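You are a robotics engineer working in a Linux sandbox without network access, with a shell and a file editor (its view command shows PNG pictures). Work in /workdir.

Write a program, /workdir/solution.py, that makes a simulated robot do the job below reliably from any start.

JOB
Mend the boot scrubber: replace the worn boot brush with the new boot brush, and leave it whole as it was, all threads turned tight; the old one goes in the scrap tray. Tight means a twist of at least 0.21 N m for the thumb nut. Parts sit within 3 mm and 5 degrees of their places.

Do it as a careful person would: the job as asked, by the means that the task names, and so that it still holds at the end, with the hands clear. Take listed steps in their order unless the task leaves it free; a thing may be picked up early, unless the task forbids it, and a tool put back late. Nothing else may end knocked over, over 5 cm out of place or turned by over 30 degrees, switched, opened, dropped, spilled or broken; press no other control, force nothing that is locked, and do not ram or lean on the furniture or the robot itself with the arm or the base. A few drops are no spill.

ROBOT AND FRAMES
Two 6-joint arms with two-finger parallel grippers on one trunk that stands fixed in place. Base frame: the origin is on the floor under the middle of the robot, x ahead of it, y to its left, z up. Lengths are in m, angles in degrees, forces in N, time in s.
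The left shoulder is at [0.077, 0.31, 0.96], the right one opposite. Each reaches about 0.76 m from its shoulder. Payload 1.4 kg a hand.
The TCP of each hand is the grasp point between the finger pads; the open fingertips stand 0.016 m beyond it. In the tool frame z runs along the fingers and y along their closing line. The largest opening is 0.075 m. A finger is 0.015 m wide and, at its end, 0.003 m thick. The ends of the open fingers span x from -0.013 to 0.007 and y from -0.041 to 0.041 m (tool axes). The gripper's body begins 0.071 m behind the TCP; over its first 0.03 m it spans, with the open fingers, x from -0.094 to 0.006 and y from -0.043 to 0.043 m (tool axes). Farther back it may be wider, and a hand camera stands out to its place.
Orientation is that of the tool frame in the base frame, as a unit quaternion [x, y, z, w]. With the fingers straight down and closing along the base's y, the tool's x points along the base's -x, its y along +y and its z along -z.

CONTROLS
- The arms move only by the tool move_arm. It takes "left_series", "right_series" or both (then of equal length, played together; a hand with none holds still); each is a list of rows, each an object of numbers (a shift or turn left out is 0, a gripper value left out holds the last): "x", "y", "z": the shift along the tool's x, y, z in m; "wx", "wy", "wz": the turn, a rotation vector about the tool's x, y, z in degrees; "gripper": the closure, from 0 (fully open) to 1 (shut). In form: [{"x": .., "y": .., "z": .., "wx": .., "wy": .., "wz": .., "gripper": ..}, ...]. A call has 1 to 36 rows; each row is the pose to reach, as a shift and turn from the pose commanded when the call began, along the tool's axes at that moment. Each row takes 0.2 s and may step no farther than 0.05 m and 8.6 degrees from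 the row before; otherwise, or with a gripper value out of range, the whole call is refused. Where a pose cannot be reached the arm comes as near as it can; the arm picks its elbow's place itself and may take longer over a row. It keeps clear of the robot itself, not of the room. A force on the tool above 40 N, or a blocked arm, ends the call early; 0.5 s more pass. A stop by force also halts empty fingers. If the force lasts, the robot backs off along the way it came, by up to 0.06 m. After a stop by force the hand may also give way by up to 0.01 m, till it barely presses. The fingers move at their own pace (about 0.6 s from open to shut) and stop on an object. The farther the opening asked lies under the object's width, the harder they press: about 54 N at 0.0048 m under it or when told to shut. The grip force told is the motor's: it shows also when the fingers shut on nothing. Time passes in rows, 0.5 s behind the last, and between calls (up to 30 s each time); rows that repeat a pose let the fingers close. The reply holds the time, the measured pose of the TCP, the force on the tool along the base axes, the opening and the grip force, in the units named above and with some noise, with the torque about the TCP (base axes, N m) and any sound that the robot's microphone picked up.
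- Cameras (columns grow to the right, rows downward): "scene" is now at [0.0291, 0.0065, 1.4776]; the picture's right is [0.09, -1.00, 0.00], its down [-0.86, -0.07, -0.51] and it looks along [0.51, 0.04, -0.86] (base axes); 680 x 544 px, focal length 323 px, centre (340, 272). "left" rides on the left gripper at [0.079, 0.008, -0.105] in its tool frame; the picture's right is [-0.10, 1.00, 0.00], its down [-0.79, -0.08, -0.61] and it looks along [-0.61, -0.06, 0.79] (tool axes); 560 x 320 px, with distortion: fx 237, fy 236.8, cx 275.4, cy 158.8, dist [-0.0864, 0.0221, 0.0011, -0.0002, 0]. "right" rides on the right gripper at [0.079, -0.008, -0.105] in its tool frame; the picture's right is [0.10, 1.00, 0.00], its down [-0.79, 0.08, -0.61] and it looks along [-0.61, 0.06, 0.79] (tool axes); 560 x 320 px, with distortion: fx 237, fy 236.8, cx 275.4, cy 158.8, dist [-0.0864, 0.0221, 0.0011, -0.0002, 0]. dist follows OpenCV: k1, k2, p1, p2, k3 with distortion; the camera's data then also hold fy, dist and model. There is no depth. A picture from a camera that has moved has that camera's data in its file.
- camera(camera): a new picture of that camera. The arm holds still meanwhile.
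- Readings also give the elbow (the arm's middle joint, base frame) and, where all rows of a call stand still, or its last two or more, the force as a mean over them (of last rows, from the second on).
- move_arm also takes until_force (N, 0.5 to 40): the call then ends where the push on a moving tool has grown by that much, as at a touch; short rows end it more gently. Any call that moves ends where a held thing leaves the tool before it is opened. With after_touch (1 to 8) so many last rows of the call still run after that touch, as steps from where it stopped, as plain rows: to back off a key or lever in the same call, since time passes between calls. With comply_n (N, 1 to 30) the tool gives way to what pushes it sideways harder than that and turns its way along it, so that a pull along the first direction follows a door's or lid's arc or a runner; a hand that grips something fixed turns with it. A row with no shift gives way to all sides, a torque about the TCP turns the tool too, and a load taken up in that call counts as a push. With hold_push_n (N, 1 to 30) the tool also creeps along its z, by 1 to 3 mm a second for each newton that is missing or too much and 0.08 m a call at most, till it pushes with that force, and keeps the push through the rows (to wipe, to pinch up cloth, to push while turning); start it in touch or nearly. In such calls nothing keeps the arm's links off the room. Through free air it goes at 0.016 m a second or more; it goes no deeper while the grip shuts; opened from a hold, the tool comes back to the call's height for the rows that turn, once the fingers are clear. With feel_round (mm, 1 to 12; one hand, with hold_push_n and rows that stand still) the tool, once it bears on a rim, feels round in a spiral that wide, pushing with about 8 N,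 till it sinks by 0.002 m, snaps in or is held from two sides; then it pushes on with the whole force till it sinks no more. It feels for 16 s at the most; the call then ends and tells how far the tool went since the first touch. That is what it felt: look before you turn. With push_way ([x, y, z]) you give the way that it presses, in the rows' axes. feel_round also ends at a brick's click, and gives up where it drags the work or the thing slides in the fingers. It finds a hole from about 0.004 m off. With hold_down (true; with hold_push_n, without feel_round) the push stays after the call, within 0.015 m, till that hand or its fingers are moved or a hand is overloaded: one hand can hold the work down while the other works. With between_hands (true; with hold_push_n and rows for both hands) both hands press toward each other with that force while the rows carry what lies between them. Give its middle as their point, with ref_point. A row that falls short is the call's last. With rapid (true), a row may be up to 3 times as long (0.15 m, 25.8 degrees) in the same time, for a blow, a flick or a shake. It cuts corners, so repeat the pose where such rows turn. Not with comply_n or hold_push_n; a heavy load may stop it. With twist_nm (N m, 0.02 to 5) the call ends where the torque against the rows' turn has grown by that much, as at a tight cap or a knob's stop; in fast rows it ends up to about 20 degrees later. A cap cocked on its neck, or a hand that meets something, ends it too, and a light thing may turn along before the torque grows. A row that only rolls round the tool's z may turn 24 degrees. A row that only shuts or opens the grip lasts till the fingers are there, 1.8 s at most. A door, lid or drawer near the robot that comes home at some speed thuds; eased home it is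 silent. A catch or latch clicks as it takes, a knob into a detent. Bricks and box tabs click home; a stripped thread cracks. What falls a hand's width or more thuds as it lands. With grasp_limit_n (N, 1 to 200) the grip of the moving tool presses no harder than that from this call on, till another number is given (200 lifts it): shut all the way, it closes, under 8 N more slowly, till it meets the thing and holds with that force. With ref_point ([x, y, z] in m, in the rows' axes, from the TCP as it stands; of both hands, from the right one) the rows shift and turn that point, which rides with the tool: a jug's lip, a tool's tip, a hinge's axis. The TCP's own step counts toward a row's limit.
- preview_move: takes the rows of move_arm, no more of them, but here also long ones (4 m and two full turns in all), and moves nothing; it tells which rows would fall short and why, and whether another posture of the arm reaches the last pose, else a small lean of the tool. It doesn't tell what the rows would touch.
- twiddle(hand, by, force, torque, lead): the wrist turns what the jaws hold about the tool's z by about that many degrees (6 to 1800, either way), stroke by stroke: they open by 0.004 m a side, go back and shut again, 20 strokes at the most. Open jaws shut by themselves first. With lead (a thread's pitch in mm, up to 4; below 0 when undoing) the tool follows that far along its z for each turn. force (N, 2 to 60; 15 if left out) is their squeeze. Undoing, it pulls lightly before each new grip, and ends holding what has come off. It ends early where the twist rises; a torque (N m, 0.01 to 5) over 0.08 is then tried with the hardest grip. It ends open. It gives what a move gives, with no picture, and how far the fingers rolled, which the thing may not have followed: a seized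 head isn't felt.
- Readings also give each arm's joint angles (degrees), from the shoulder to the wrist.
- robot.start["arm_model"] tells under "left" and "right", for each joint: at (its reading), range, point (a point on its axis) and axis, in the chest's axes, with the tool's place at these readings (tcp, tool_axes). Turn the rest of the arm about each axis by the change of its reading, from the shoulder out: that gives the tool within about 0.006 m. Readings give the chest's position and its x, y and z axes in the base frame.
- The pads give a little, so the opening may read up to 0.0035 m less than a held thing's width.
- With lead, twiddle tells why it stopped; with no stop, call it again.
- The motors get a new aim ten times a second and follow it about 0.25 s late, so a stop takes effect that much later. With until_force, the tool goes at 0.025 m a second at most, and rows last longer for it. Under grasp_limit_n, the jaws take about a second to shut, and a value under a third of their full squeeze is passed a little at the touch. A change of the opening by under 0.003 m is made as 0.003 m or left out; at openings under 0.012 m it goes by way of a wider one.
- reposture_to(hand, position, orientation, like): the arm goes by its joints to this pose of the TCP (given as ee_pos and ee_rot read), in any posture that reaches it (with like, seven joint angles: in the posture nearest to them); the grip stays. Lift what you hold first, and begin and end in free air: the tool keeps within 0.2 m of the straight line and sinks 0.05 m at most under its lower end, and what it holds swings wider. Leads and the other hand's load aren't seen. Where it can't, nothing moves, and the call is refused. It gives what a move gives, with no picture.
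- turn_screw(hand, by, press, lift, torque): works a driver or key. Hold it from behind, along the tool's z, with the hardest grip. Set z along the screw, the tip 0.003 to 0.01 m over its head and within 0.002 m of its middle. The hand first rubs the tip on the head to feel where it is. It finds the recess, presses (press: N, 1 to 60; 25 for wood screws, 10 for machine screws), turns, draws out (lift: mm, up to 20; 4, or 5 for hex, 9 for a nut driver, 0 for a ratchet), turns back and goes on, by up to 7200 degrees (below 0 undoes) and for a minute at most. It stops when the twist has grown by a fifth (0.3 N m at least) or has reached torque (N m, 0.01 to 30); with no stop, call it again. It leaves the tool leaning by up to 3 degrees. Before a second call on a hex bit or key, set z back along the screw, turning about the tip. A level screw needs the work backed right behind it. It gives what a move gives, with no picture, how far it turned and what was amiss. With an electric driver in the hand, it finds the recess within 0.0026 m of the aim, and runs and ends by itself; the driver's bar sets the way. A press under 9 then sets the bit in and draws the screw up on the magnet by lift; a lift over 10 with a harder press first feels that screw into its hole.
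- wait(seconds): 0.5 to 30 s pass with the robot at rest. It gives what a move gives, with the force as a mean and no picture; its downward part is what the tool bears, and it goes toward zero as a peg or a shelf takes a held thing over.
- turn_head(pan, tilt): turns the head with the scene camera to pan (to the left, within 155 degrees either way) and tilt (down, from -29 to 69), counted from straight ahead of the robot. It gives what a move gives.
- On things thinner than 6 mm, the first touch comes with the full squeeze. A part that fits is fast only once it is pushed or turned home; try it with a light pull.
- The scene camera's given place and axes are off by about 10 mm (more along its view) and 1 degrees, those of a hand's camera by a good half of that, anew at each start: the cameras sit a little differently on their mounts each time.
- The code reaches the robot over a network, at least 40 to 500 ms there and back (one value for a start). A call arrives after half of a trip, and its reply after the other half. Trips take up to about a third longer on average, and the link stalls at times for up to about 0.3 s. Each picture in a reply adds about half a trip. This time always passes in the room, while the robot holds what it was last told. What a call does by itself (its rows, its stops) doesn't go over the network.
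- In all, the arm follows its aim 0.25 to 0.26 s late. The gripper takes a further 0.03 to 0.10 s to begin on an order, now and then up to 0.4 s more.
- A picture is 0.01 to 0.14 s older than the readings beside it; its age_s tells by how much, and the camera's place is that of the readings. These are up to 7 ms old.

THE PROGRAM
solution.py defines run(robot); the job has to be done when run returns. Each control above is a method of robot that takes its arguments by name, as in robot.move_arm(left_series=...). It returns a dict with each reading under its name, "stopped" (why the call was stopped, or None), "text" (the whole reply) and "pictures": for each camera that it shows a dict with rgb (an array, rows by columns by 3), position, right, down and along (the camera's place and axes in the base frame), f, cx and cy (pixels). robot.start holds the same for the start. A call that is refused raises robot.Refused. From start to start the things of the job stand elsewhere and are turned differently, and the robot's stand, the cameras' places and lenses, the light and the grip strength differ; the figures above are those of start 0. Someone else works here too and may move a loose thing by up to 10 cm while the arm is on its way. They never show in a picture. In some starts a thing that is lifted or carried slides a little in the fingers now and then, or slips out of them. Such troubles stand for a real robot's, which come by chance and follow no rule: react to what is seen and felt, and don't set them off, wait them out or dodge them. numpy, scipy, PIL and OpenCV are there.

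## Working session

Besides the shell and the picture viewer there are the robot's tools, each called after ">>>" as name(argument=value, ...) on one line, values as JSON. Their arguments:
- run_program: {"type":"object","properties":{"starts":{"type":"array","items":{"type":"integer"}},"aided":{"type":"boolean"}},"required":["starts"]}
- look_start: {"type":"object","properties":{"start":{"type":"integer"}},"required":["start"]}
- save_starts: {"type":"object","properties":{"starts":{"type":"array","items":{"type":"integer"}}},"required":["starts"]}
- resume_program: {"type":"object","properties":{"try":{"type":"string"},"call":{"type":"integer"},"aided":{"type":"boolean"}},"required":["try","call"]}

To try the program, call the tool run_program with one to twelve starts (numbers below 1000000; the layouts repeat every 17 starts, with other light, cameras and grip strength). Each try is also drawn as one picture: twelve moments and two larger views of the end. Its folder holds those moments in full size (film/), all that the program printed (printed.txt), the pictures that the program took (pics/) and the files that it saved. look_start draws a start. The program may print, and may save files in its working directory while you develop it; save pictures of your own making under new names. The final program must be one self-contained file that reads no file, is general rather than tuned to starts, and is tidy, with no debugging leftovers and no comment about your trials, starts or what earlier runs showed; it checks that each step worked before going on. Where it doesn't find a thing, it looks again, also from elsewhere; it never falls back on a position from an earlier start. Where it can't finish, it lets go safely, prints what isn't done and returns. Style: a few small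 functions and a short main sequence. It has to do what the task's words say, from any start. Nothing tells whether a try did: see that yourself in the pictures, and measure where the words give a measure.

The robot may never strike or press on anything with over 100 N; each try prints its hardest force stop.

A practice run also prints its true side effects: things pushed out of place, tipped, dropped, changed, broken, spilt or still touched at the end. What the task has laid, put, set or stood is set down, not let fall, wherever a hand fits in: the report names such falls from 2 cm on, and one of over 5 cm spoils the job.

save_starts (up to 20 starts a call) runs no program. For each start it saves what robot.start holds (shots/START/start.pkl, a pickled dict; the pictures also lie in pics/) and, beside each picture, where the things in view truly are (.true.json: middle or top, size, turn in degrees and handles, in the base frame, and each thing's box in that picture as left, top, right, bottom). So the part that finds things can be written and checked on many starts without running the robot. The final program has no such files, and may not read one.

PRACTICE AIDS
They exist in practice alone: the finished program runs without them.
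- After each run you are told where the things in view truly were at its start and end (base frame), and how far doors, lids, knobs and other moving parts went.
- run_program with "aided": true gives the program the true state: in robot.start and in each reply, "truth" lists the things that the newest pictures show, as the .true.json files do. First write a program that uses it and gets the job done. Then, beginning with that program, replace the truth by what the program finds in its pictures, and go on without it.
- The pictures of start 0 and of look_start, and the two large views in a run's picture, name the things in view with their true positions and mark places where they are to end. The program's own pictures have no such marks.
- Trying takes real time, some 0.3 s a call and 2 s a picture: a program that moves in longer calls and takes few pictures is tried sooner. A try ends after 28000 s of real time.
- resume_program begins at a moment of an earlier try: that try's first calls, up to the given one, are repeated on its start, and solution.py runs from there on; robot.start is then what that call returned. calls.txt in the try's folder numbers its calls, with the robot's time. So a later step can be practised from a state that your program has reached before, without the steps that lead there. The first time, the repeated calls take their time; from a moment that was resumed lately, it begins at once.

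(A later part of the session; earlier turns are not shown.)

```bash
cd /workdir; ls; wc -l src/*.py; cat src/d_arm.py
```

```text
__pycache__
askpic.py
askset.py
bal.py
crop.py
det.py
dev.py
dims.py
drops.py
ed.py
ends.py
exp1.py
exp2.py
kin.py
lg.py
lg.sh
lib0.py
ls.sh
merge.py
mont.py
off.py
pics
plantest.py
res.sh
runs
shots
solution.py
src
start0
story.py
story2.py
story3.py
t1.py
t2.py
t3.py
t4.py
t5.py
t6.py
t7.py
t8.py
t9.py
tmp
top.py
unused.py
vis0.py
   88 src/a_geom.py
  115 src/b_shapes.py
  187 src/c_vision.py
  196 src/d_arm.py
  139 src/e_world.py
  184 src/g_calibrate.py
  334 src/h_carry.py
  105 src/i_nuts.py
  111 src/j_fallen.py
  216 src/k_askew.py
   70 src/l_nudge.py
   46 src/z_main.py
 1791 total
# ---------------------------------------------------------------- the arms

JOINTS = [0, 1, 3, 4, 5, 6]  # the third of the seven readings is a blank
STICKING = np.radians([0.21, 0.68, 0.4, 0.34, 0.3, 0.29])  # how far a moving joint trails its command
SPARE_BEND = np.radians([0, 0, 27, 0, 0, 0])  # a straighter elbow leaves no reach in hand
FULL_OPENING, ROW_TIME = 0.075, 0.2
HAND_CORNERS = [(x, s * y, z) for x, y, z in ((-0.094, 0.043, -0.1), (0.09, 0.028, -0.125)) for s in (-1, 1)]
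TRUNK_FRONT, SHOULDER_SIZE = 0.135, 0.135


class Arm:
    """One arm. Poses are true tool poses: the joint readings corrected by what its camera has shown."""

    def __init__(self, robot, name):
        self.robot, self.name, self.side = robot, name, 1 if name == "left" else -1
        model, chest = robot.start["arm_model"][name], np.array(robot.start["chest position"])
        self.zero, self.range = np.radians(model["at"])[JOINTS], np.radians(model["range"])[JOINTS]
        self.points, self.axes = np.array(model["point"])[JOINTS] + chest, np.array(model["axis"])[JOINTS]
        self.axes /= norm(self.axes, axis=1, keepdims=True)
        self.tool = from_axes(model["tool_axes"], model["tcp"] + chest)
        self.offsets = np.zeros(6)
        self.read(robot.start)
        self.aim, self.closure, self.load, self.grasp = self.joints, 0.0, None, None
        self.drag, self.sag, self.learning = np.zeros(6), np.zeros(6), 1.0
        self.mount = inv(self.forward(self.joints)[0]) @ View(robot.start["pictures"][name]).pose

    @property
    def limits(self):
        """The joints' limits hold for the readings as well as for the true angles."""
        return self.range - np.c_[np.minimum(self.offsets, 0), np.maximum(self.offsets, 0)]

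    def forward(self, joints):
        """Tool pose and Jacobian."""
        pose, axes, points = np.eye(4), [], []
        for axis, point, angle in zip(self.axes, self.points, joints - self.zero):
            axes.append(pose[:3, :3] @ axis)
            points.append(apply(pose, point))
            pose = pose @ from_vector(np.r_[point, axis * angle]) @ shift(*-point)
        pose = pose @ self.tool
        return pose, np.c_[np.cross(axes, pose[:3, 3] - points), axes].T

    def inverse(self, goal, joints):
        """Joint angles for a tool pose, limits aside, or None if the arm is too short."""
        for _ in range(25):
            pose, jacobian = self.forward(joints)
            miss = np.r_[goal[:3, 3] - pose[:3, 3], cv2.Rodrigues(goal[:3, :3] @ pose[:3, :3].T)[0][:, 0]]
            if abs(miss).max() < 1e-5:
                return joints
            step = np.linalg.solve(jacobian.T @ jacobian + 1e-6 * np.eye(6), jacobian.T @ miss)
            joints = joints + step * min(1, 0.5 / abs(step).max())
        return None

    def bearing(self, pose):
        return np.degrees(np.arctan2(*(pose[:2, 3] - self.points[0, :2])[::-1]))

    def roll(self, pose):
        """How far a tool pose is turned from the arm's own direction."""
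        return (yaw_of(pose @ DOWN) - self.bearing(pose) + 180) % 360 - 180

    def solve(self, goal):
        """The joint readings at which the tool is truly at goal, or None."""
        azimuth, roll = np.radians([self.bearing(goal), self.roll(goal)])
        joints = self.inverse(goal, np.array([azimuth * self.axes[0, 2], 0.6, 1.2, 1.1, np.pi / 2, roll * self.side]))
        return None if joints is None else joints - self.offsets

    def slack(self, *goals):
        """Degrees left to the nearest joint limit, or millimetres to the body; negative if a pose is out of reach."""
        worst = np.inf
        for goal in goals:
            joints = self.solve(goal)
            if joints is None:
                return -90.0
            spare = np.degrees([joints - self.limits[:, 0] - SPARE_BEND, self.limits[:, 1] - joints])
            corners = apply(goal, HAND_CORNERS)
            room = np.r_[corners[:, 0] - TRUNK_FRONT, norm(corners - self.points[0], axis=1) - SHOULDER_SIZE]
            worst = min(worst, spare.min(), 1000 * room.min())
        return worst

    def eased(self, goal, tips=range(0, 11, 2), margin=0):
        """The pose tipped outward by the first of these angles that brings it within reach, else by the best."""
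        pivot, tried = shift(*goal[:3, 3]) @ turn(z=self.bearing(goal)), []
        for tip in tips:
            pose = pivot @ turn(y=-tip) @ inv(pivot) @ goal
            tried.append((self.slack(pose), pose))
            if tried[-1][0] > margin:
                break
        return max(tried, key=lambda t: t[0])[1]

    def reaches(self, goal, margin):
        """Whether a pose is so many degrees inside the joints' limits; a margin below 0 allows that much tipping."""
        return self.slack(self.eased(goal, range(0, 1 - margin, 2)) if margin < 0 else goal) > max(margin, 0)

    def read(self, reply):
        self.reply, self.opening = reply, reply[self.name + "_gripper_width"]
        self.twist = reply[self.name + "_ft_torque"][2]
        told = from_axes(Rotation.from_quat(reply[self.name + "_ee_rot"]).as_matrix().T, reply[self.name + "_ee_pos"])
        rough = np.radians(reply[self.name + "_joint angles"])[JOINTS]
        fine = self.inverse(told, rough)
        self.joints = rough if fine is None else rough + np.clip(fine - rough, -0.005, 0.005)

    @property
    def pose(self):
        return self.forward(self.joints + self.offsets)[0]

    def send(self, aims, closures, **options):
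        """Play joint commands as the rows of one call."""
        start, rows = inv(self.forward(self.aim)[0]), []
        for aim, closure in zip(aims, closures):
            v = to_vector(start @ self.forward(aim)[0])
            rows.append(dict(zip(("x", "y", "z", "wx", "wy", "wz", "gripper"),
                                 np.r_[v[:3], np.degrees(v[3:]), closure].tolist())))
        self.read(self.robot.move_arm(**{self.name + "_series": rows}, **options))
        self.aim, self.closure = aims[-1], closures[-1]
        whole = not self.reply["stopped"] and "out of reach" not in self.reply["text"]
        if not whole or "hold_push_n" in options:
            self.aim, self.drag, self.sag, self.learning = self.joints, np.zeros(6), np.zeros(6), 1.0
        DEBUG("move", self, options, len(rows))
        return whole

    def play(self, path, closures=None, touching=False, **options):
        """Follow joint postures, aiming past each by what friction and load hold back. True if nothing stopped it."""
        rows, at = [(self.aim, self.closure)], self.joints
        longest, widest = (0.05, 25) if options.get("rapid") else (0.048, 8.4)
        for joints, closure in zip(path, closures or [self.closure] * len(path)):
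            last, moves = rows[-1][0], abs(joints - at) > 0.001
            self.drag, at = np.where(moves, np.sign(joints - at) * STICKING, self.drag), np.where(moves, joints, at)
            aim = np.where(moves, at + self.drag + self.sag, last)
            aim = np.clip(aim, self.limits[:, 0] + 0.006, self.limits[:, 1] - 0.006)
            distance, angle = gap(self.forward(last)[0], self.forward(aim)[0])
            count = int(max(distance / longest, angle / widest) * 1.03) + 1
            rows += [(last + (aim - last) * (k + 1) / count, closure) for k in range(count)]
        whole = all(self.send(*zip(*rows[k:k + 36]), **options) for k in range(1, len(rows), 36))
        if whole and not touching:
            self.sag = self.sag + self.learning * (self.aim - self.drag - self.sag - self.joints)
            self.learning = 0.6
        return whole

    def postures(self, poses):
        path = [self.solve(self.eased(pose)) for pose in poses]
        if any(joints is None for joints in path):
            raise Mishap("a place is out of reach")
        return path

    def travel(self, *goals):
        """Go by the joints through these poses."""
        path = [self.joints]
        for joints in self.postures(goals):
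            poses = [self.forward(path[-1] + (joints - path[-1]) * t)[0] for t in np.linspace(0, 1, 5)]
            count = int(max(max(d / 0.035, a / 14) for d, a in map(gap, poses, poses[1:])) * 4) + 1
            path += list(np.linspace(path[-1], joints, count + 1)[1:])
        return self.play(path[1:], rapid=True)

    def line(self, *goals, speed=0.08, **options):
        """Move the tool in straight lines through these poses."""
        poses = [self.pose]
        for goal in goals:
            start, (distance, angle) = poses[-1], gap(poses[-1], goal)
            count = int(max(distance / speed / ROW_TIME, angle / 6)) + 1
            poses += [between(start, goal, (k + 1) / count) for k in range(count)]
        return self.play(self.postures(poses[1:]), **options)

    def settle(self, goal, within=0.001):
        """Creep up on goal till the readings say that the tool is there."""
        sag, before = self.sag, self.pose
        for attempt in range(5):
            distance, angle = gap(self.pose, goal)
            if attempt > 1 and distance > 0.002: DEBUG("settle", attempt, round(distance * 1000, 1))
            if distance < within and angle < 0.7:
                return
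            if attempt > 1 and distance > (0.006 if gap(self.pose, before)[0] < 0.0015 else 0.01):
                self.sag = sag
                self.relax()
                raise Mishap(f"the {self.name} hand met something")
            before = self.pose
            self.line(goal, goal, goal, speed=max(0.02, distance * 1.5))

    def relax(self):
        """Stop pressing on whatever the tool touches."""
        self.drag = np.zeros(6)
        self.send([self.joints + self.sag], [self.closure])

    def grip(self, opening):
        """Open the fingers so far, or shut them hard; returns the opening reached."""
        self.send([self.aim], [1 - opening / FULL_OPENING])
        self.learning = 1.0
        return self.opening

    def snap(self):
        view = View(self.robot.camera(camera=self.name)["pictures"][self.name])
        view.pose = self.pose @ self.mount
        if self.load:
            self.load.pose = self.pose @ inv(self.grasp)
        view.hand = [part.at(inv(self.mount)) for part in hand_parts(self.opening, self.side)]
        return view
```

```bash
cd /workdir; cat src/h_carry.py
```

```text
# ---------------------------------------------------------------- picking up and putting down

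def holds(arm, thing):
    return abs(arm.opening - thing.width) < thing.leeway


def check_grip(arm, thing):
    if not holds(arm, thing):
        raise Mishap(f"the {thing.name} is not in the fingers")


def carry(arm, *goals, **options):
    """Move the hand with its load in straight lines."""
    whole = arm.line(*goals, **options)
    check_grip(arm, arm.load)
    if not options.get("touching"): DEBUG("trail", arm.load.name, round(gap(arm.pose, goals[-1])[0] * 1000, 1))
    if not whole or gap(arm.pose, goals[-1])[0] > 0.025:
        raise Mishap(f"the {arm.load.name} met something")


def way_between(world, thing, start, end):
    """Poses that lift a thing over the scrubber and take it across, turning it mostly on the open side."""
    height = BENCH + (0.066 if thing in world.nuts and gap(start, end)[0] < 0.1 else 0.088)
    outward = gap(end, world.base.pose)[0] > gap(start, world.base.pose)[0]
    turned = [between(start, end, t * t if outward else t * (2 - t)) for t in np.linspace(0, 1, 7)]
    return [shift(*(xy - pose[:2, 3]), height - thing.heights(pose).min()) @ pose
            for xy, pose in zip(np.linspace(start[:2, 3], end[:2, 3], 7), turned)]


def fits_hand(world, arm, thing, pose, margin, widths=None):
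    """Whether the arm reaches this tool pose and has room there for its fingers, from shut on the thing to open."""
    parts, points = hand_room(*widths or (thing.width, thing.opening))
    least = 0.002 if margin > 0 else -0.002
    others = (apply(inv(pose) @ other.pose, other.skin) for other in world.besides(thing))
    return (slant(pose) < 60 and arm.reaches(pose, margin) and world.room(apply(pose, points), thing) > least
            and all(clearance(other, parts) > least for other in others))


def route(world, arm, thing, starts, grasp, place, margin):
    """The easiest of the start poses and turn of the place between which the arm can carry a thing; or None."""
    def effort(start, end):
        return gap(start, end.pose)[1] + abs(arm.roll(start @ grasp)) + abs(arm.roll(end.pose @ grasp))

    ends = [end for end in map(place.turned, thing.turns)
            if starts and fits_hand(world, arm, thing, end.pose @ grasp, margin)]
    for start, end in sorted(product(starts, ends), key=lambda pair: effort(*pair)):
        swing = np.radians(gap(start, end.pose)[1]) * thing.size
        way = (pose @ grasp for pose in way_between(world, thing, start, end.pose))
        if swing < 0.3 and all(arm.reaches(pose, margin if margin > 0 else -10) for pose in way):
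            return start, end
    return None


def plan(world, thing, place, margins=(12, 4, 0, -4)):
    """An arm, a grasp (the tool's pose in the thing's frame) and the thing's pose to go with it; or None."""
    def effort(arm, lean, offset, margin):
        near = arm.side * (thing.pose[1, 3] + place.pose[1, 3])
        strain = {12: 0, 4: 12, 0: 60, -4: 120}[margin]
        return abs(lean - liked) + 700 * abs(offset - thing.offsets[0]) + strain - 50 * near

    liked = 3 + 10 * (thing.mishaps // 2 % 3)  # a lean that keeps failing gives way to another
    ways = product(world.arms, range(-25, 41, 5), thing.offsets, margins)
    for arm, lean, offset, margin in sorted(ways, key=lambda way: effort(*way)):
        grasp = hand_at(shift(offset, 0, thing.hold), 0, lean)
        starts = [thing.pose @ turn(z=angle) for angle in thing.turns]
        starts = [start for start in starts if fits_hand(world, arm, thing, start @ grasp, margin)]
        found = route(world, arm, thing, starts, grasp, place, margin)
        if found:
            DEBUG("plan", thing.name, arm.name, lean, offset, arm.roll(found[0] @ grasp), arm.roll(found[1].pose @ grasp))
            return arm, grasp, found[0]
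    return None


def take(arm, thing):
    """Note that the shut fingers hold the thing; they have centred it and turned it square."""
    check_grip(arm, thing)
    pads = to_vector(inv(thing.pose @ thing.grip) @ arm.pose @ PAD @ DOWN) * [1, 0, 1, 0, 1, 0]
    arm.load, arm.grasp = thing, thing.grip @ from_vector(pads) @ DOWN @ inv(PAD)
    thing.host, thing.seated = None, False


def raised(pose, height, back=0.0):
    """A tool pose moved up, and back toward its camera's side, in the plane between the fingers."""
    backward = np.cross([0, 0, 1], pose[:3, 1])
    return shift(*(height * np.cross(pose[:3, 1], backward) + back * backward)) @ pose


def viewpoint(thing, grasp, height):
    """A tool pose over the grasp, drawn back so that the hand's camera shows the thing's near end."""
    return raised(thing.pose @ grasp, height, 4 * height * thing.size)


def seize(world, arm, thing, grasp):
    """Come down on a thing, looking at it on the way, and grip it."""
    take_turn(world, arm)
    arm.grip(thing.opening)
    arm.travel(aloft(arm, viewpoint(thing, grasp, 0.1), max(CRUISE, thing.heights(thing.pose).max() + 0.05)))
    if not look(world, arm, thing, ROUGHLY, 24, thing.least_share()):
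        raise Mishap(f"the {thing.name} is not where it was")
    arm.line(viewpoint(thing, grasp, 0.035))
    if not look(world, arm, thing, CLOSELY, 12, thing.least_share()):
        raise Mishap(f"the {thing.name} has moved")
    arm.settle(raised(thing.pose @ grasp, 0.014), 0.0015)
    arm.line(thing.pose @ grasp, speed=0.03, touching=True)
    while arm.grip(0) > thing.width + 0.008 and gap(arm.pose, thing.pose @ grasp)[0] < 0.006:  # shut on a rim under it
        arm.grip(thing.opening)
        arm.settle(raised(arm.pose, 0.004), 0.0015)
    take(arm, thing)


def pick(world, thing, place):
    """Grip a thing in a way that lets it be put in its place; returns the arm."""
    way = plan(world, thing, place)
    if not way:
        raise Mishap(f"neither arm can bring the {thing.name} to its place")
    arm, grasp, turned = way
    thing.parts, thing.pose = world.shape([thing], turned), turned
    seize(world, arm, thing, grasp)
    return arm


def circle(arm, goal, radius):
    """Press toward goal while going round it, rocking a little about the upright."""
    angles = np.linspace(0, 4 * np.pi, 17)
    sizes = radius * np.minimum(1, 1.7 * np.sin(angles / 4))
    carry(arm, *[shift(*(goal[:3, 3] + [r * np.cos(a), r * np.sin(a), 0])) @ turn(z=300 * r * np.sin(1.5 * a))
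                 @ shift(*-goal[:3, 3]) @ goal for a, r in zip(angles, sizes)], touching=True)


def lower(arm, goal):
    """Go down through goal till the load is held up and pressed on lightly; returns how far above goal that is."""
    aim = left = arm.pose[2, 3] - goal[2, 3]
    while left - aim < 0.007:
        aim -= 0.005
        carry(arm, shift(z=aim) @ goal, shift(z=aim) @ goal, speed=0.03, touching=True)
        left = arm.pose[2, 3] - goal[2, 3]
        DEBUG("lower", round(aim * 1000, 1), (arm.pose[:3, 3] - goal[:3, 3]) * 1000)
    return left


def look_at_load(world, arm, view):
    """Correct the grasp by how the load lies in the fingers."""
    if any(world.fit(view, arm.load, IN_HAND, reach) for reach in (12, 30)):
        arm.grasp = inv(arm.load.pose) @ arm.pose


def line_up(world, arm, place, height):
    """Hold the load so high over its place, by a picture that shows both."""
    arm.settle(shift(z=height) @ place.pose @ arm.grasp, 0.0015)
    view = arm.snap()
    if place.host:
        world.fit(view, place.host, CLOSELY, 8)
    look_at_load(world, arm, view)


def way_on(world, arm, place):
    """The turn of the place to which the arm can take its load; or None."""
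    held = arm.pose @ inv(arm.grasp)
    routes = (route(world, arm, arm.load, [held], arm.grasp, place, margin) for margin in (4, 0, -6))
    return next((found[1] for found in routes if found), None)


def lift(world, arm, place):
    """Lift the load for its way to a place. What the scrubber holds back is put down again."""
    thing = arm.load
    try:
        carry(arm, way_between(world, thing, arm.pose @ inv(arm.grasp), place.pose)[0] @ arm.grasp, speed=0.04)
        look_at_load(world, arm, arm.snap())
        if thing.heights(thing.pose).min() < BENCH + NUT_SEAT + THREAD_LENGTH + 0.005:
            raise Mishap(f"the {thing.name} does not come free")
    except Mishap:
        if gap(thing.pose, world.base.pose)[0] < 0.22:
            let_go(arm)
        raise


def carry_over(world, arm, place):
    """Lift the load and carry it over its place; returns that place, turned to suit the arm."""
    thing = arm.load
    lift(world, arm, place)
    for _ in range(3):
        place = way_on(world, arm, place)
        if not place:
            raise Mishap(f"the {thing.name} is held awkwardly")
        way = way_between(world, thing, arm.pose @ inv(arm.grasp), place.pose)
        carry(arm, *[pose @ arm.grasp for pose in way], speed=min(0.16, 0.05 + gap(way[0], way[-1])[0] / 3))
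        view, host, before = arm.snap(), place.host, place.pose
        if host and not (world.fit(view, host, ROUGHLY, 20) or world.search(view, host, host.pose, 0.13)):
            break
        if gap(before, place.pose)[0] < 0.02:
            return place
    raise Mishap(f"the place of the {thing.name} is not to be seen")


def drawn_out(pose):
    """Where a hand goes before it rises: sideways, if it is so slanted that one finger lies under its load."""
    return shift(*-0.07 * pose[:2, 2]) @ pose if abs(pose[2, 1]) > 0.4 else pose


def release(arm):
    arm.relax()
    arm.grip(arm.load.opening)
    arm.load = None
    if gap(arm.pose, drawn_out(arm.pose))[0] > 0.01:
        arm.line(drawn_out(arm.pose), speed=0.04, touching=True)
    rise(arm)


def insert(world, arm, place):
    """Work the load into a snug place, circling ever wider where it is held up."""
    for _ in range(4):
        for height in (0.016, 0.005):
            line_up(world, arm, place, place.depth + height)
        goal = place.pose @ arm.grasp
        arm.settle(shift(z=place.depth + 0.004) @ goal)
        DEBUG("aligned", (arm.pose[:3, 3] - goal[:3, 3]) * 1000)
        for radius in arm.load.width * np.array([0.1, 0.1, 0.13, 0.16]):
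            left = lower(arm, goal)
            circle(arm, shift(z=left - 0.006) @ goal, radius)
            DEBUG("circled", (arm.pose[:3, 3] - goal[:3, 3]) * 1000)
            if left < 0.0045:
                return
        carry(arm, shift(z=place.depth + 0.012) @ goal, speed=0.04)
    raise Mishap(f"the {arm.load.name} does not go into its place")


def put(world, arm, place):
    """Set the load down in its place and see that it lies there."""
    thing, place = arm.load, carry_over(world, arm, place)
    if place.snug:
        insert(world, arm, place)
    else:
        line_up(world, arm, place, place.depth + 0.016)
        lower(arm, place.pose @ arm.grasp)
    release(arm)
    thing.pose, thing.host = place.pose, place.host
    arm.travel(aloft(arm, viewpoint(thing, arm.grasp, 0.1)))
    seen = look(world, arm, thing, ROUGHLY, 12)
    astray = norm(apply(thing.pose, thing.skin) - apply(place.pose, thing.skin), axis=1).max()
    DEBUG("put", thing.name, seen, round(astray * 1000, 1))
    if not seen or astray > (0.005 + place.depth / 4 if place.snug else 0.025):
        raise Mishap(f"the {thing.name} does not lie in its place")
    if place.snug:
        thing.pose, thing.seated = place.pose, True


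def let_go(arm):
    """Lower what the hand may hold onto whatever is under it, and rise."""
    if arm.load:
        with suppress(Mishap):
            lower(arm, arm.pose)
        release(arm)
    elif arm.closure > 0.9:
        arm.grip(FULL_OPENING)
    rise(arm)


def empty_hand(world, arm):
    """After a mishap: put what the hand still holds on a free part of the bench."""
    if arm.load:
        arm.grip(0)
        arm.load.pose = arm.pose @ inv(arm.grasp)
    if arm.load and holds(arm, arm.load):
        place = next((place for place in free_places(world, arm.load) if way_on(world, arm, place)), None)
        if place:
            with suppress(Mishap):
                put(world, arm, place)
    let_go(arm)


def persist(action, world, thing, host):
    """Do something with a thing on its way to a host; after any mishap, find both and begin again."""
    for thing.mishaps in range(10):
        try:
            if thing.mishaps:
                for arm in world.arms:
                    empty_hand(world, arm)
                find(world, host or world.base)
                if not thing.seated or thing.mishaps > 2:
                    thing.host, thing.seated = None, False
                    (set_upright if thing in world.nuts else set_level)(world, thing)
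            return action(world, thing)
        except Mishap as mishap:
            print(f"Trying again: {mishap}.")
            DEBUG("MISHAP", mishap)
    raise Failed(f"the {thing.name} is not in its place")


def stopover(world, thing, place, vias):
    """One of these places, or a free one, to which an arm can take the thing and from which an arm can take it on."""
    map_bench(world)
    moved = copy(thing)
    for via in (*vias, *free_places(world, thing)):
        moved.pose = via.pose
        if plan(world, moved, place, (4, 0)) and plan(world, thing, via):
            return via
    if thing not in world.nuts:
        lay_on_bench(world, thing)
    raise Mishap(f"the {thing.name} lay awkwardly")


def bring(world, thing, place, *vias):
    """Move a thing to its place, by way of another if neither arm reaches all the way."""
    def move(*_):
        if thing in world.nuts and on_stud(world, thing):
            return put(world, unscrew(world, thing), place)
        if not plan(world, thing, place):
            via = stopover(world, thing, place, vias)
            DEBUG("via", via.pose[:3, 3] * 1000)
            put(world, pick(world, thing, via), via)
        return put(world, pick(world, thing, place), place)

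    persist(move, world, thing, place.host)


def set_aside(world, thing):
    """Move a thing to a free part of the bench, unless it has come to lie on one."""
    def move(*_):
        on_bench = thing.pose[2, 3] < BENCH + 0.008
        if on_bench and world.room(apply(thing.pose, thing.skin), thing) > 0.025:
            return
        map_bench(world)
        for margin, place in product((4, 0, -4), free_places(world, thing)):
            if plan(world, thing, place, [margin]):
                DEBUG("aside", place.pose[:3, 3], yaw_of(place.pose))
                put(world, pick(world, thing, place), place)
                return
        if not on_bench:
            lay_on_bench(world, thing)
            raise Mishap(f"the {thing.name} lay awkwardly")

    persist(move, world, thing, None)
```

```bash
cd /workdir; cat src/e_world.py src/i_nuts.py src/z_main.py
```

```text
# ---------------------------------------------------------------- what is known of the bench

BENCH = 0.78
WORK_AREA, MAP_CELLS = shift(0.42, 0.1, BENCH) @ turn(z=180), 250
PLATE_TOP, BRUSH_SEAT, FRAME_SEAT, NUT_SEAT = 0.0183, 0.019, 0.037, 0.040
STUD_SPAN, PITCH, THREAD_LENGTH = 0.125, 0.00125, 0.0075
LEVEL = 6  # a thing that is tilted by more degrees lies askew
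# doubt about a pose, in mm and degrees along and about the thing's own axes
ROUGHLY, RESTING = (15, 15, 8, 2, 2, 5), (15, 15, 4, 2, 2, 5)
CLOSELY, IN_HAND = (4, 4, 3, 1, 1, 1.5), (4, 0.7, 2, 0.3, 4, 0.7)


class Thing:
    """Something on the bench; its origin is the middle of its foot.

    It is gripped across its width, at the height hold and at one of the offsets along it, the first if possible."""

    def __init__(self, name, parts, width=0.0, hold=0.0, offsets=(0,), turns=(0, 180)):
        self.name, self.parts, self.skin = name, parts, skin(parts)
        self.full_width, self.hold, self.offsets, self.turns = width, hold, offsets, turns
        self.pose, self.size, self.host, self.seated, self.mishaps = shift(x=-5), self.skin.max(), None, False, 0
        self.grip_across(np.eye(4), width)

    def grip_across(self, grip, width, leeway=0.004):
        """From now on the fingers are to close along the y axis of grip, on that width."""
        self.grip, self.width, self.leeway, self.opening = grip, width, leeway, min(width + 0.018, FULL_OPENING)

    def least_share(self):
        """How much of its outline has to be seen before it is gripped."""
        return 0.35 if tilt_of(self.pose) > LEVEL else max(0.3, 0.78 - 0.16 * self.mishaps)

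    def heights(self, pose):
        return apply(pose, self.skin)[:, 2]


class Nut(Thing):
    def __init__(self, name):
        super().__init__(name, nut_parts(0), 0.031, 0.0115, turns=range(0, 360, 20))
        self.tilt = 0

    def tip(self, tilt):
        """Note the tilt at which it rests. Aslant, the fingers may meet it at any of its widths."""
        self.tilt, self.parts, self.leeway = tilt, nut_parts(tilt), 0.02 if tilt % 180 else 0.004

    def least_share(self):
        return 0.3 if self.tilt else super().least_share()


class Place:
    """Where a thing is to go: on a host, or on the bench. It goes in by depth; a snug place is felt for."""

    def __init__(self, host, offset, depth=0.0, snug=False):
        self.host, self.offset, self.depth, self.snug = host, offset, depth, snug

    @property
    def pose(self):
        return self.host.pose @ self.offset if self.host else self.offset

    def turned(self, angle):
        pivot = shift(*self.offset[:3, 3])
        return Place(self.host, pivot @ turn(z=angle) @ inv(pivot) @ self.offset, self.depth, self.snug)


class World:
    def __init__(self, robot):
        self.robot, self.head_error, self.bare = robot, np.eye(4), np.zeros((2 * MAP_CELLS + 1,) * 2, np.uint8)
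        self.arms, self.rng = (Arm(robot, "left"), Arm(robot, "right")), np.random.default_rng(0)
        self.base, self.tray = Thing("scrubber", base_parts()), Thing("scrap tray", tray_parts())
        self.frame = Thing("scraper frame", frame_parts(), 0.06, 0.003, (-0.012, 0.0))
        self.worn = Thing("worn brush", brush_parts(True), 0.052, 0.0172, (0.0, -0.02, 0.02, -0.04, 0.04, -0.06, 0.06))
        self.new = Thing("new brush", brush_parts(False), 0.052, 0.0155, (-0.035, -0.05, -0.02, 0.0))
        self.nuts = [Nut("left nut"), Nut("right nut")]
        self.things = [self.base, self.tray, self.frame, self.worn, self.new] + self.nuts
        self.seats = {self.frame: shift(z=FRAME_SEAT), self.worn: shift(z=BRUSH_SEAT),
                      self.nuts[0]: shift(-STUD_SPAN, 0, NUT_SEAT), self.nuts[1]: shift(STUD_SPAN, 0, NUT_SEAT)}
        for thing, seat in self.seats.items():
            thing.pose, thing.host, thing.seated = self.base.pose @ seat, self.base, True

    def group(self, thing):
        return [other for other in self.things if other is thing or other.host is thing]

    def move(self, thing, pose):
        """Note a new pose of a thing; what rests on it goes along."""
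        change = pose @ inv(thing.pose)
        for other in self.group(thing):
            other.pose = change @ other.pose

    def shape(self, things, origin):
        return [part.at(inv(origin) @ thing.pose) for thing in things for part in thing.parts]

    def besides(self, thing):
        return [other for other in self.things if other not in self.group(thing)]

    def room(self, points, thing):
        return clearance(points, self.shape(self.besides(thing), np.eye(4)))

    def match(self, view, thing, guess, spread, reach):
        if thing in self.nuts and spread is not IN_HAND:  # too small to tell its distance by, so it keeps its height
            spread = *spread[:2], 1, *spread[3:]
        seen, share = fit_outline(view, self.shape(self.group(thing), thing.pose), inv(view.pose) @ guess, spread,
                                  self.shape(self.besides(thing), view.pose) + view.hand, reach)
        DEBUG("look", thing.name, round(share, 2), to_vector(inv(guess) @ view.pose @ seen) * ([1000] * 3 + [57.3] * 3))
        return view.pose @ seen, share

    def fit(self, view, thing, spread, reach, least=0.45):
        """Correct a thing's pose from a picture. False if less than that share of its outline is seen there."""
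        pose, share = self.match(view, thing, thing.pose, spread, reach)
        if share > least:
            self.move(thing, pose)
        return share > least

    def may_lie(self, thing, pose, doubt):
        """Whether a thing could rest at this pose: on something, in nothing, and not where its twin is."""
        room = self.room(apply(pose, thing.skin), thing) if thing.width else np.inf
        twins = [other for other in self.besides(thing) if other.width == thing.width != 0]
        return (-doubt < room and min(room, thing.heights(pose).min() - BENCH - 0.01) < doubt
                and all(gap(pose, twin.pose)[0] > 0.025 for twin in twins))

    def search(self, view, thing, middle, radius, least=1.15):
        """Look for a thing all round middle, on the bench or on other things. False if it isn't seen.

        A place scores up to 1 for its colours and 1 for its outline, and needs the least score given."""
        parts, found = self.shape(self.group(thing), thing.pose), []
        pose, share = self.match(view, thing, thing.pose, RESTING, 16)
        if share > 0.7 and self.may_lie(thing, pose, 0.007):
            found.append((0.6 + share, pose))
        for height in (0, PLATE_TOP, NUT_SEAT, 0.06) if thing.width else (0,):
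            plane = shift(*middle[:2, 3], BENCH + height) @ turn(z=yaw_of(middle))
            for likeness, guess in likely_places(view, parts, plane, radius):
                if self.may_lie(thing, guess, 0.012):
                    pose, share = self.match(view, thing, guess, RESTING, 10)
                    if share > 0.45 and likeness + share > least and self.may_lie(thing, pose, 0.007):
                        found.append((likeness + share, pose))
                    DEBUG("cand", height, round(likeness, 2), round(share, 2), pose[:3, 3] * 1000)
        if found:
            self.move(thing, max(found, key=lambda f: f[0])[1])
        return bool(found)


# ---------------------------------------------------------------- the thumb nuts

TIGHT = 0.65  # N m as read; the joints' friction makes up to 0.25 of it


def undone(world, nut):
    """The share of the thread that lies under the nut."""
    return (inv(world.base.pose @ world.seats[nut]) @ nut.pose)[2, 3] / THREAD_LENGTH


def on_stud(world, nut):
    return gap(world.base.pose @ world.seats[nut], nut.pose)[0] < THREAD_LENGTH + 0.008


def on_nut(nut, yaw, lean, lift=0.0):
    return hand_at(nut.pose @ shift(z=nut.hold + lift), yaw, lean)


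def plan_strokes(world, nut):
    """The arm and lean that give a wide stroke about the nut, and that stroke's yaws, anticlockwise."""
    ways = []
    for arm, lean in product(world.arms, range(0, 31, 5)):
        run = []
        for yaw in arm.bearing(nut.pose) + np.linspace(-100, 100, 13):
            run = run + [yaw] if arm.slack(on_nut(nut, yaw, lean), on_nut(nut, yaw, lean, 0.04)) > 3 else []
            if len(run) > 3:
                ways.append((2.5 * len(run) - lean + 100 * arm.side * nut.pose[1, 3], arm, lean, run))
    if not ways:
        raise Failed(f"the {nut.name} is out of reach")
    return max(ways, key=lambda way: way[0])[1:]


def strokes(world, nut, way):
    """Grip the nut time and again at the start of a stroke (way 1 undoes); yields the arm and the stroke's poses."""
    arm, lean, yaws = plan_strokes(world, nut)
    DEBUG("strokes", arm.name, lean, yaws[0] - arm.bearing(nut.pose), yaws[-1] - arm.bearing(nut.pose))
    yaws, lead, nut.host = yaws[::way], np.ptp(yaws) / 360 * PITCH, world.base
    take_turn(world, arm)
    arm.grip(nut.opening)
    arm.travel(aloft(arm, on_nut(nut, yaws[0], lean)))
    for spread, reach, lift in ((ROUGHLY, 24, 0.03), (CLOSELY, 10, 0.014)):
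        if not world.fit(arm.snap(), world.base, spread, reach):
            raise Mishap("the scrubber is not where it was")
        arm.line(on_nut(nut, yaws[0], lean, lift))
    for _ in range(int(1.7 * THREAD_LENGTH / lead)):
        arm.settle(on_nut(nut, yaws[0], lean), 0.002)
        arm.grip(0)
        check_grip(arm, nut)
        height = np.clip(undone(world, nut) * THREAD_LENGTH + way * lead, 0, THREAD_LENGTH)
        nut.pose = world.base.pose @ world.seats[nut] @ shift(z=height)
        yield arm, [on_nut(nut, yaw, lean, 0.004 * way) for yaw in yaws]
        arm.grip(nut.opening)
        arm.play(arm.postures([on_nut(nut, yaw, lean) for yaw in yaws[::-1]]), rapid=True)
    rise(arm)


def unscrew(world, nut):
    """Turn the nut till it follows a light pull; returns the arm that holds it."""
    for arm, poses in strokes(world, nut, 1):
        gripped = arm.pose[2, 3]
        arm.play(arm.postures(poses[1:]), touching=True, rapid=True)
        check_grip(arm, nut)
        if undone(world, nut) > 0.8:
            arm.line(at_height(poses[-1], gripped + 0.012), touching=True)
            check_grip(arm, nut)
            risen = arm.pose[2, 3] - gripped
            DEBUG("pull", risen * 1000)
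            if risen > 0.0055:
                nut.pose = shift(*nut.pose[:3, 3]) @ shift(z=risen) @ turn(z=yaw_of(arm.pose @ DOWN))
                take(arm, nut)
                return arm
            arm.line(poses[-1], touching=True)
    raise Failed(f"the {nut.name} does not come off")


def wind_up(arm, poses):
    """Turn on in small steps along the stroke for as long as the nut resists; True once it is tight."""
    steps = [between(a, b, t) for a, b in zip(poses, poses[1:]) for t in (0.25, 0.5, 0.75, 1)]
    ahead = [pose for pose in steps if arm.roll(pose) < arm.roll(arm.pose) - 2]
    for pose in ahead[:14]:
        if arm.twist > TIGHT:
            break
        arm.play(arm.postures([pose]), touching=True)
    return arm.twist > TIGHT


def tighten(world, nut):
    """Run the nut down, slowly toward the end, and turn it tight. False if it binds early or never does."""
    if not on_stud(world, nut):
        return False
    for arm, poses in strokes(world, nut, -1):
        if undone(world, nut) < 0.15:
            whole = arm.line(*poses[1:], touching=True, twist_nm=0.35)
        else:
            whole = arm.play(arm.postures(poses[1:]), touching=True, rapid=True, twist_nm=0.35)
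        check_grip(arm, nut)
        if (not whole or arm.twist > 0.4) and wind_up(arm, poses):
            DEBUG("tight", undone(world, nut), arm.twist)
            arm.relax()
            arm.grip(nut.opening)
            rise(arm)
            return undone(world, nut) < 0.25
    return False


# ---------------------------------------------------------------- the job

def parking(world, nut):
    """The place of a nut on the scrubber's plate, in front of its stud."""
    return Place(world.base, shift(world.seats[nut][0, 3], -0.068, PLATE_TOP))


def screw_on(world, nut):
    stud = Place(world.base, world.seats[nut] @ shift(z=THREAD_LENGTH), 0.0095, snug=True)
    for _ in range(3):
        bring(world, nut, stud, parking(world, nut))
        if persist(tighten, world, nut, world.base):
            return
    raise Failed(f"the {nut.name} does not go tight on the frame")


def job(world):
    base, frame, (left_nut, right_nut) = world.base, world.frame, world.nuts
    scrap = Place(world.tray, shift(z=0.004) @ turn(z=90), 0.026)
    pocket = Place(base, shift(z=BRUSH_SEAT), 0.006, snug=True)
    return [("find the parts", get_ready),
            ("take off the left nut", bring, left_nut, parking(world, left_nut)),
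            ("take off the right nut", bring, right_nut, parking(world, right_nut)),
            ("take off the scraper frame", set_aside, frame),
            ("put the worn brush in the scrap tray", bring, world.worn, scrap, pocket),
            ("fit the new brush", bring, world.new, pocket),
            ("put the scraper frame back", bring, frame, Place(base, shift(z=FRAME_SEAT), 0.026, snug=True)),
            ("screw the left nut tight", screw_on, left_nut),
            ("screw the right nut tight", screw_on, right_nut)]


def run(robot):
    world = World(robot)
    steps = job(world)
    try:
        while steps:
            _, action, *things = steps[0]
            action(world, *things)
            steps.pop(0)
        print("The boot scrubber is mended.")
    except (Failed, robot.Refused) as reason:
        print(f"Stopped: {reason}. Still to do: {'; '.join(step[0] for step in steps)}.")
    for arm in world.arms:
        with suppress(Failed, robot.Refused):
            let_go(arm)
            go_home(arm)
```

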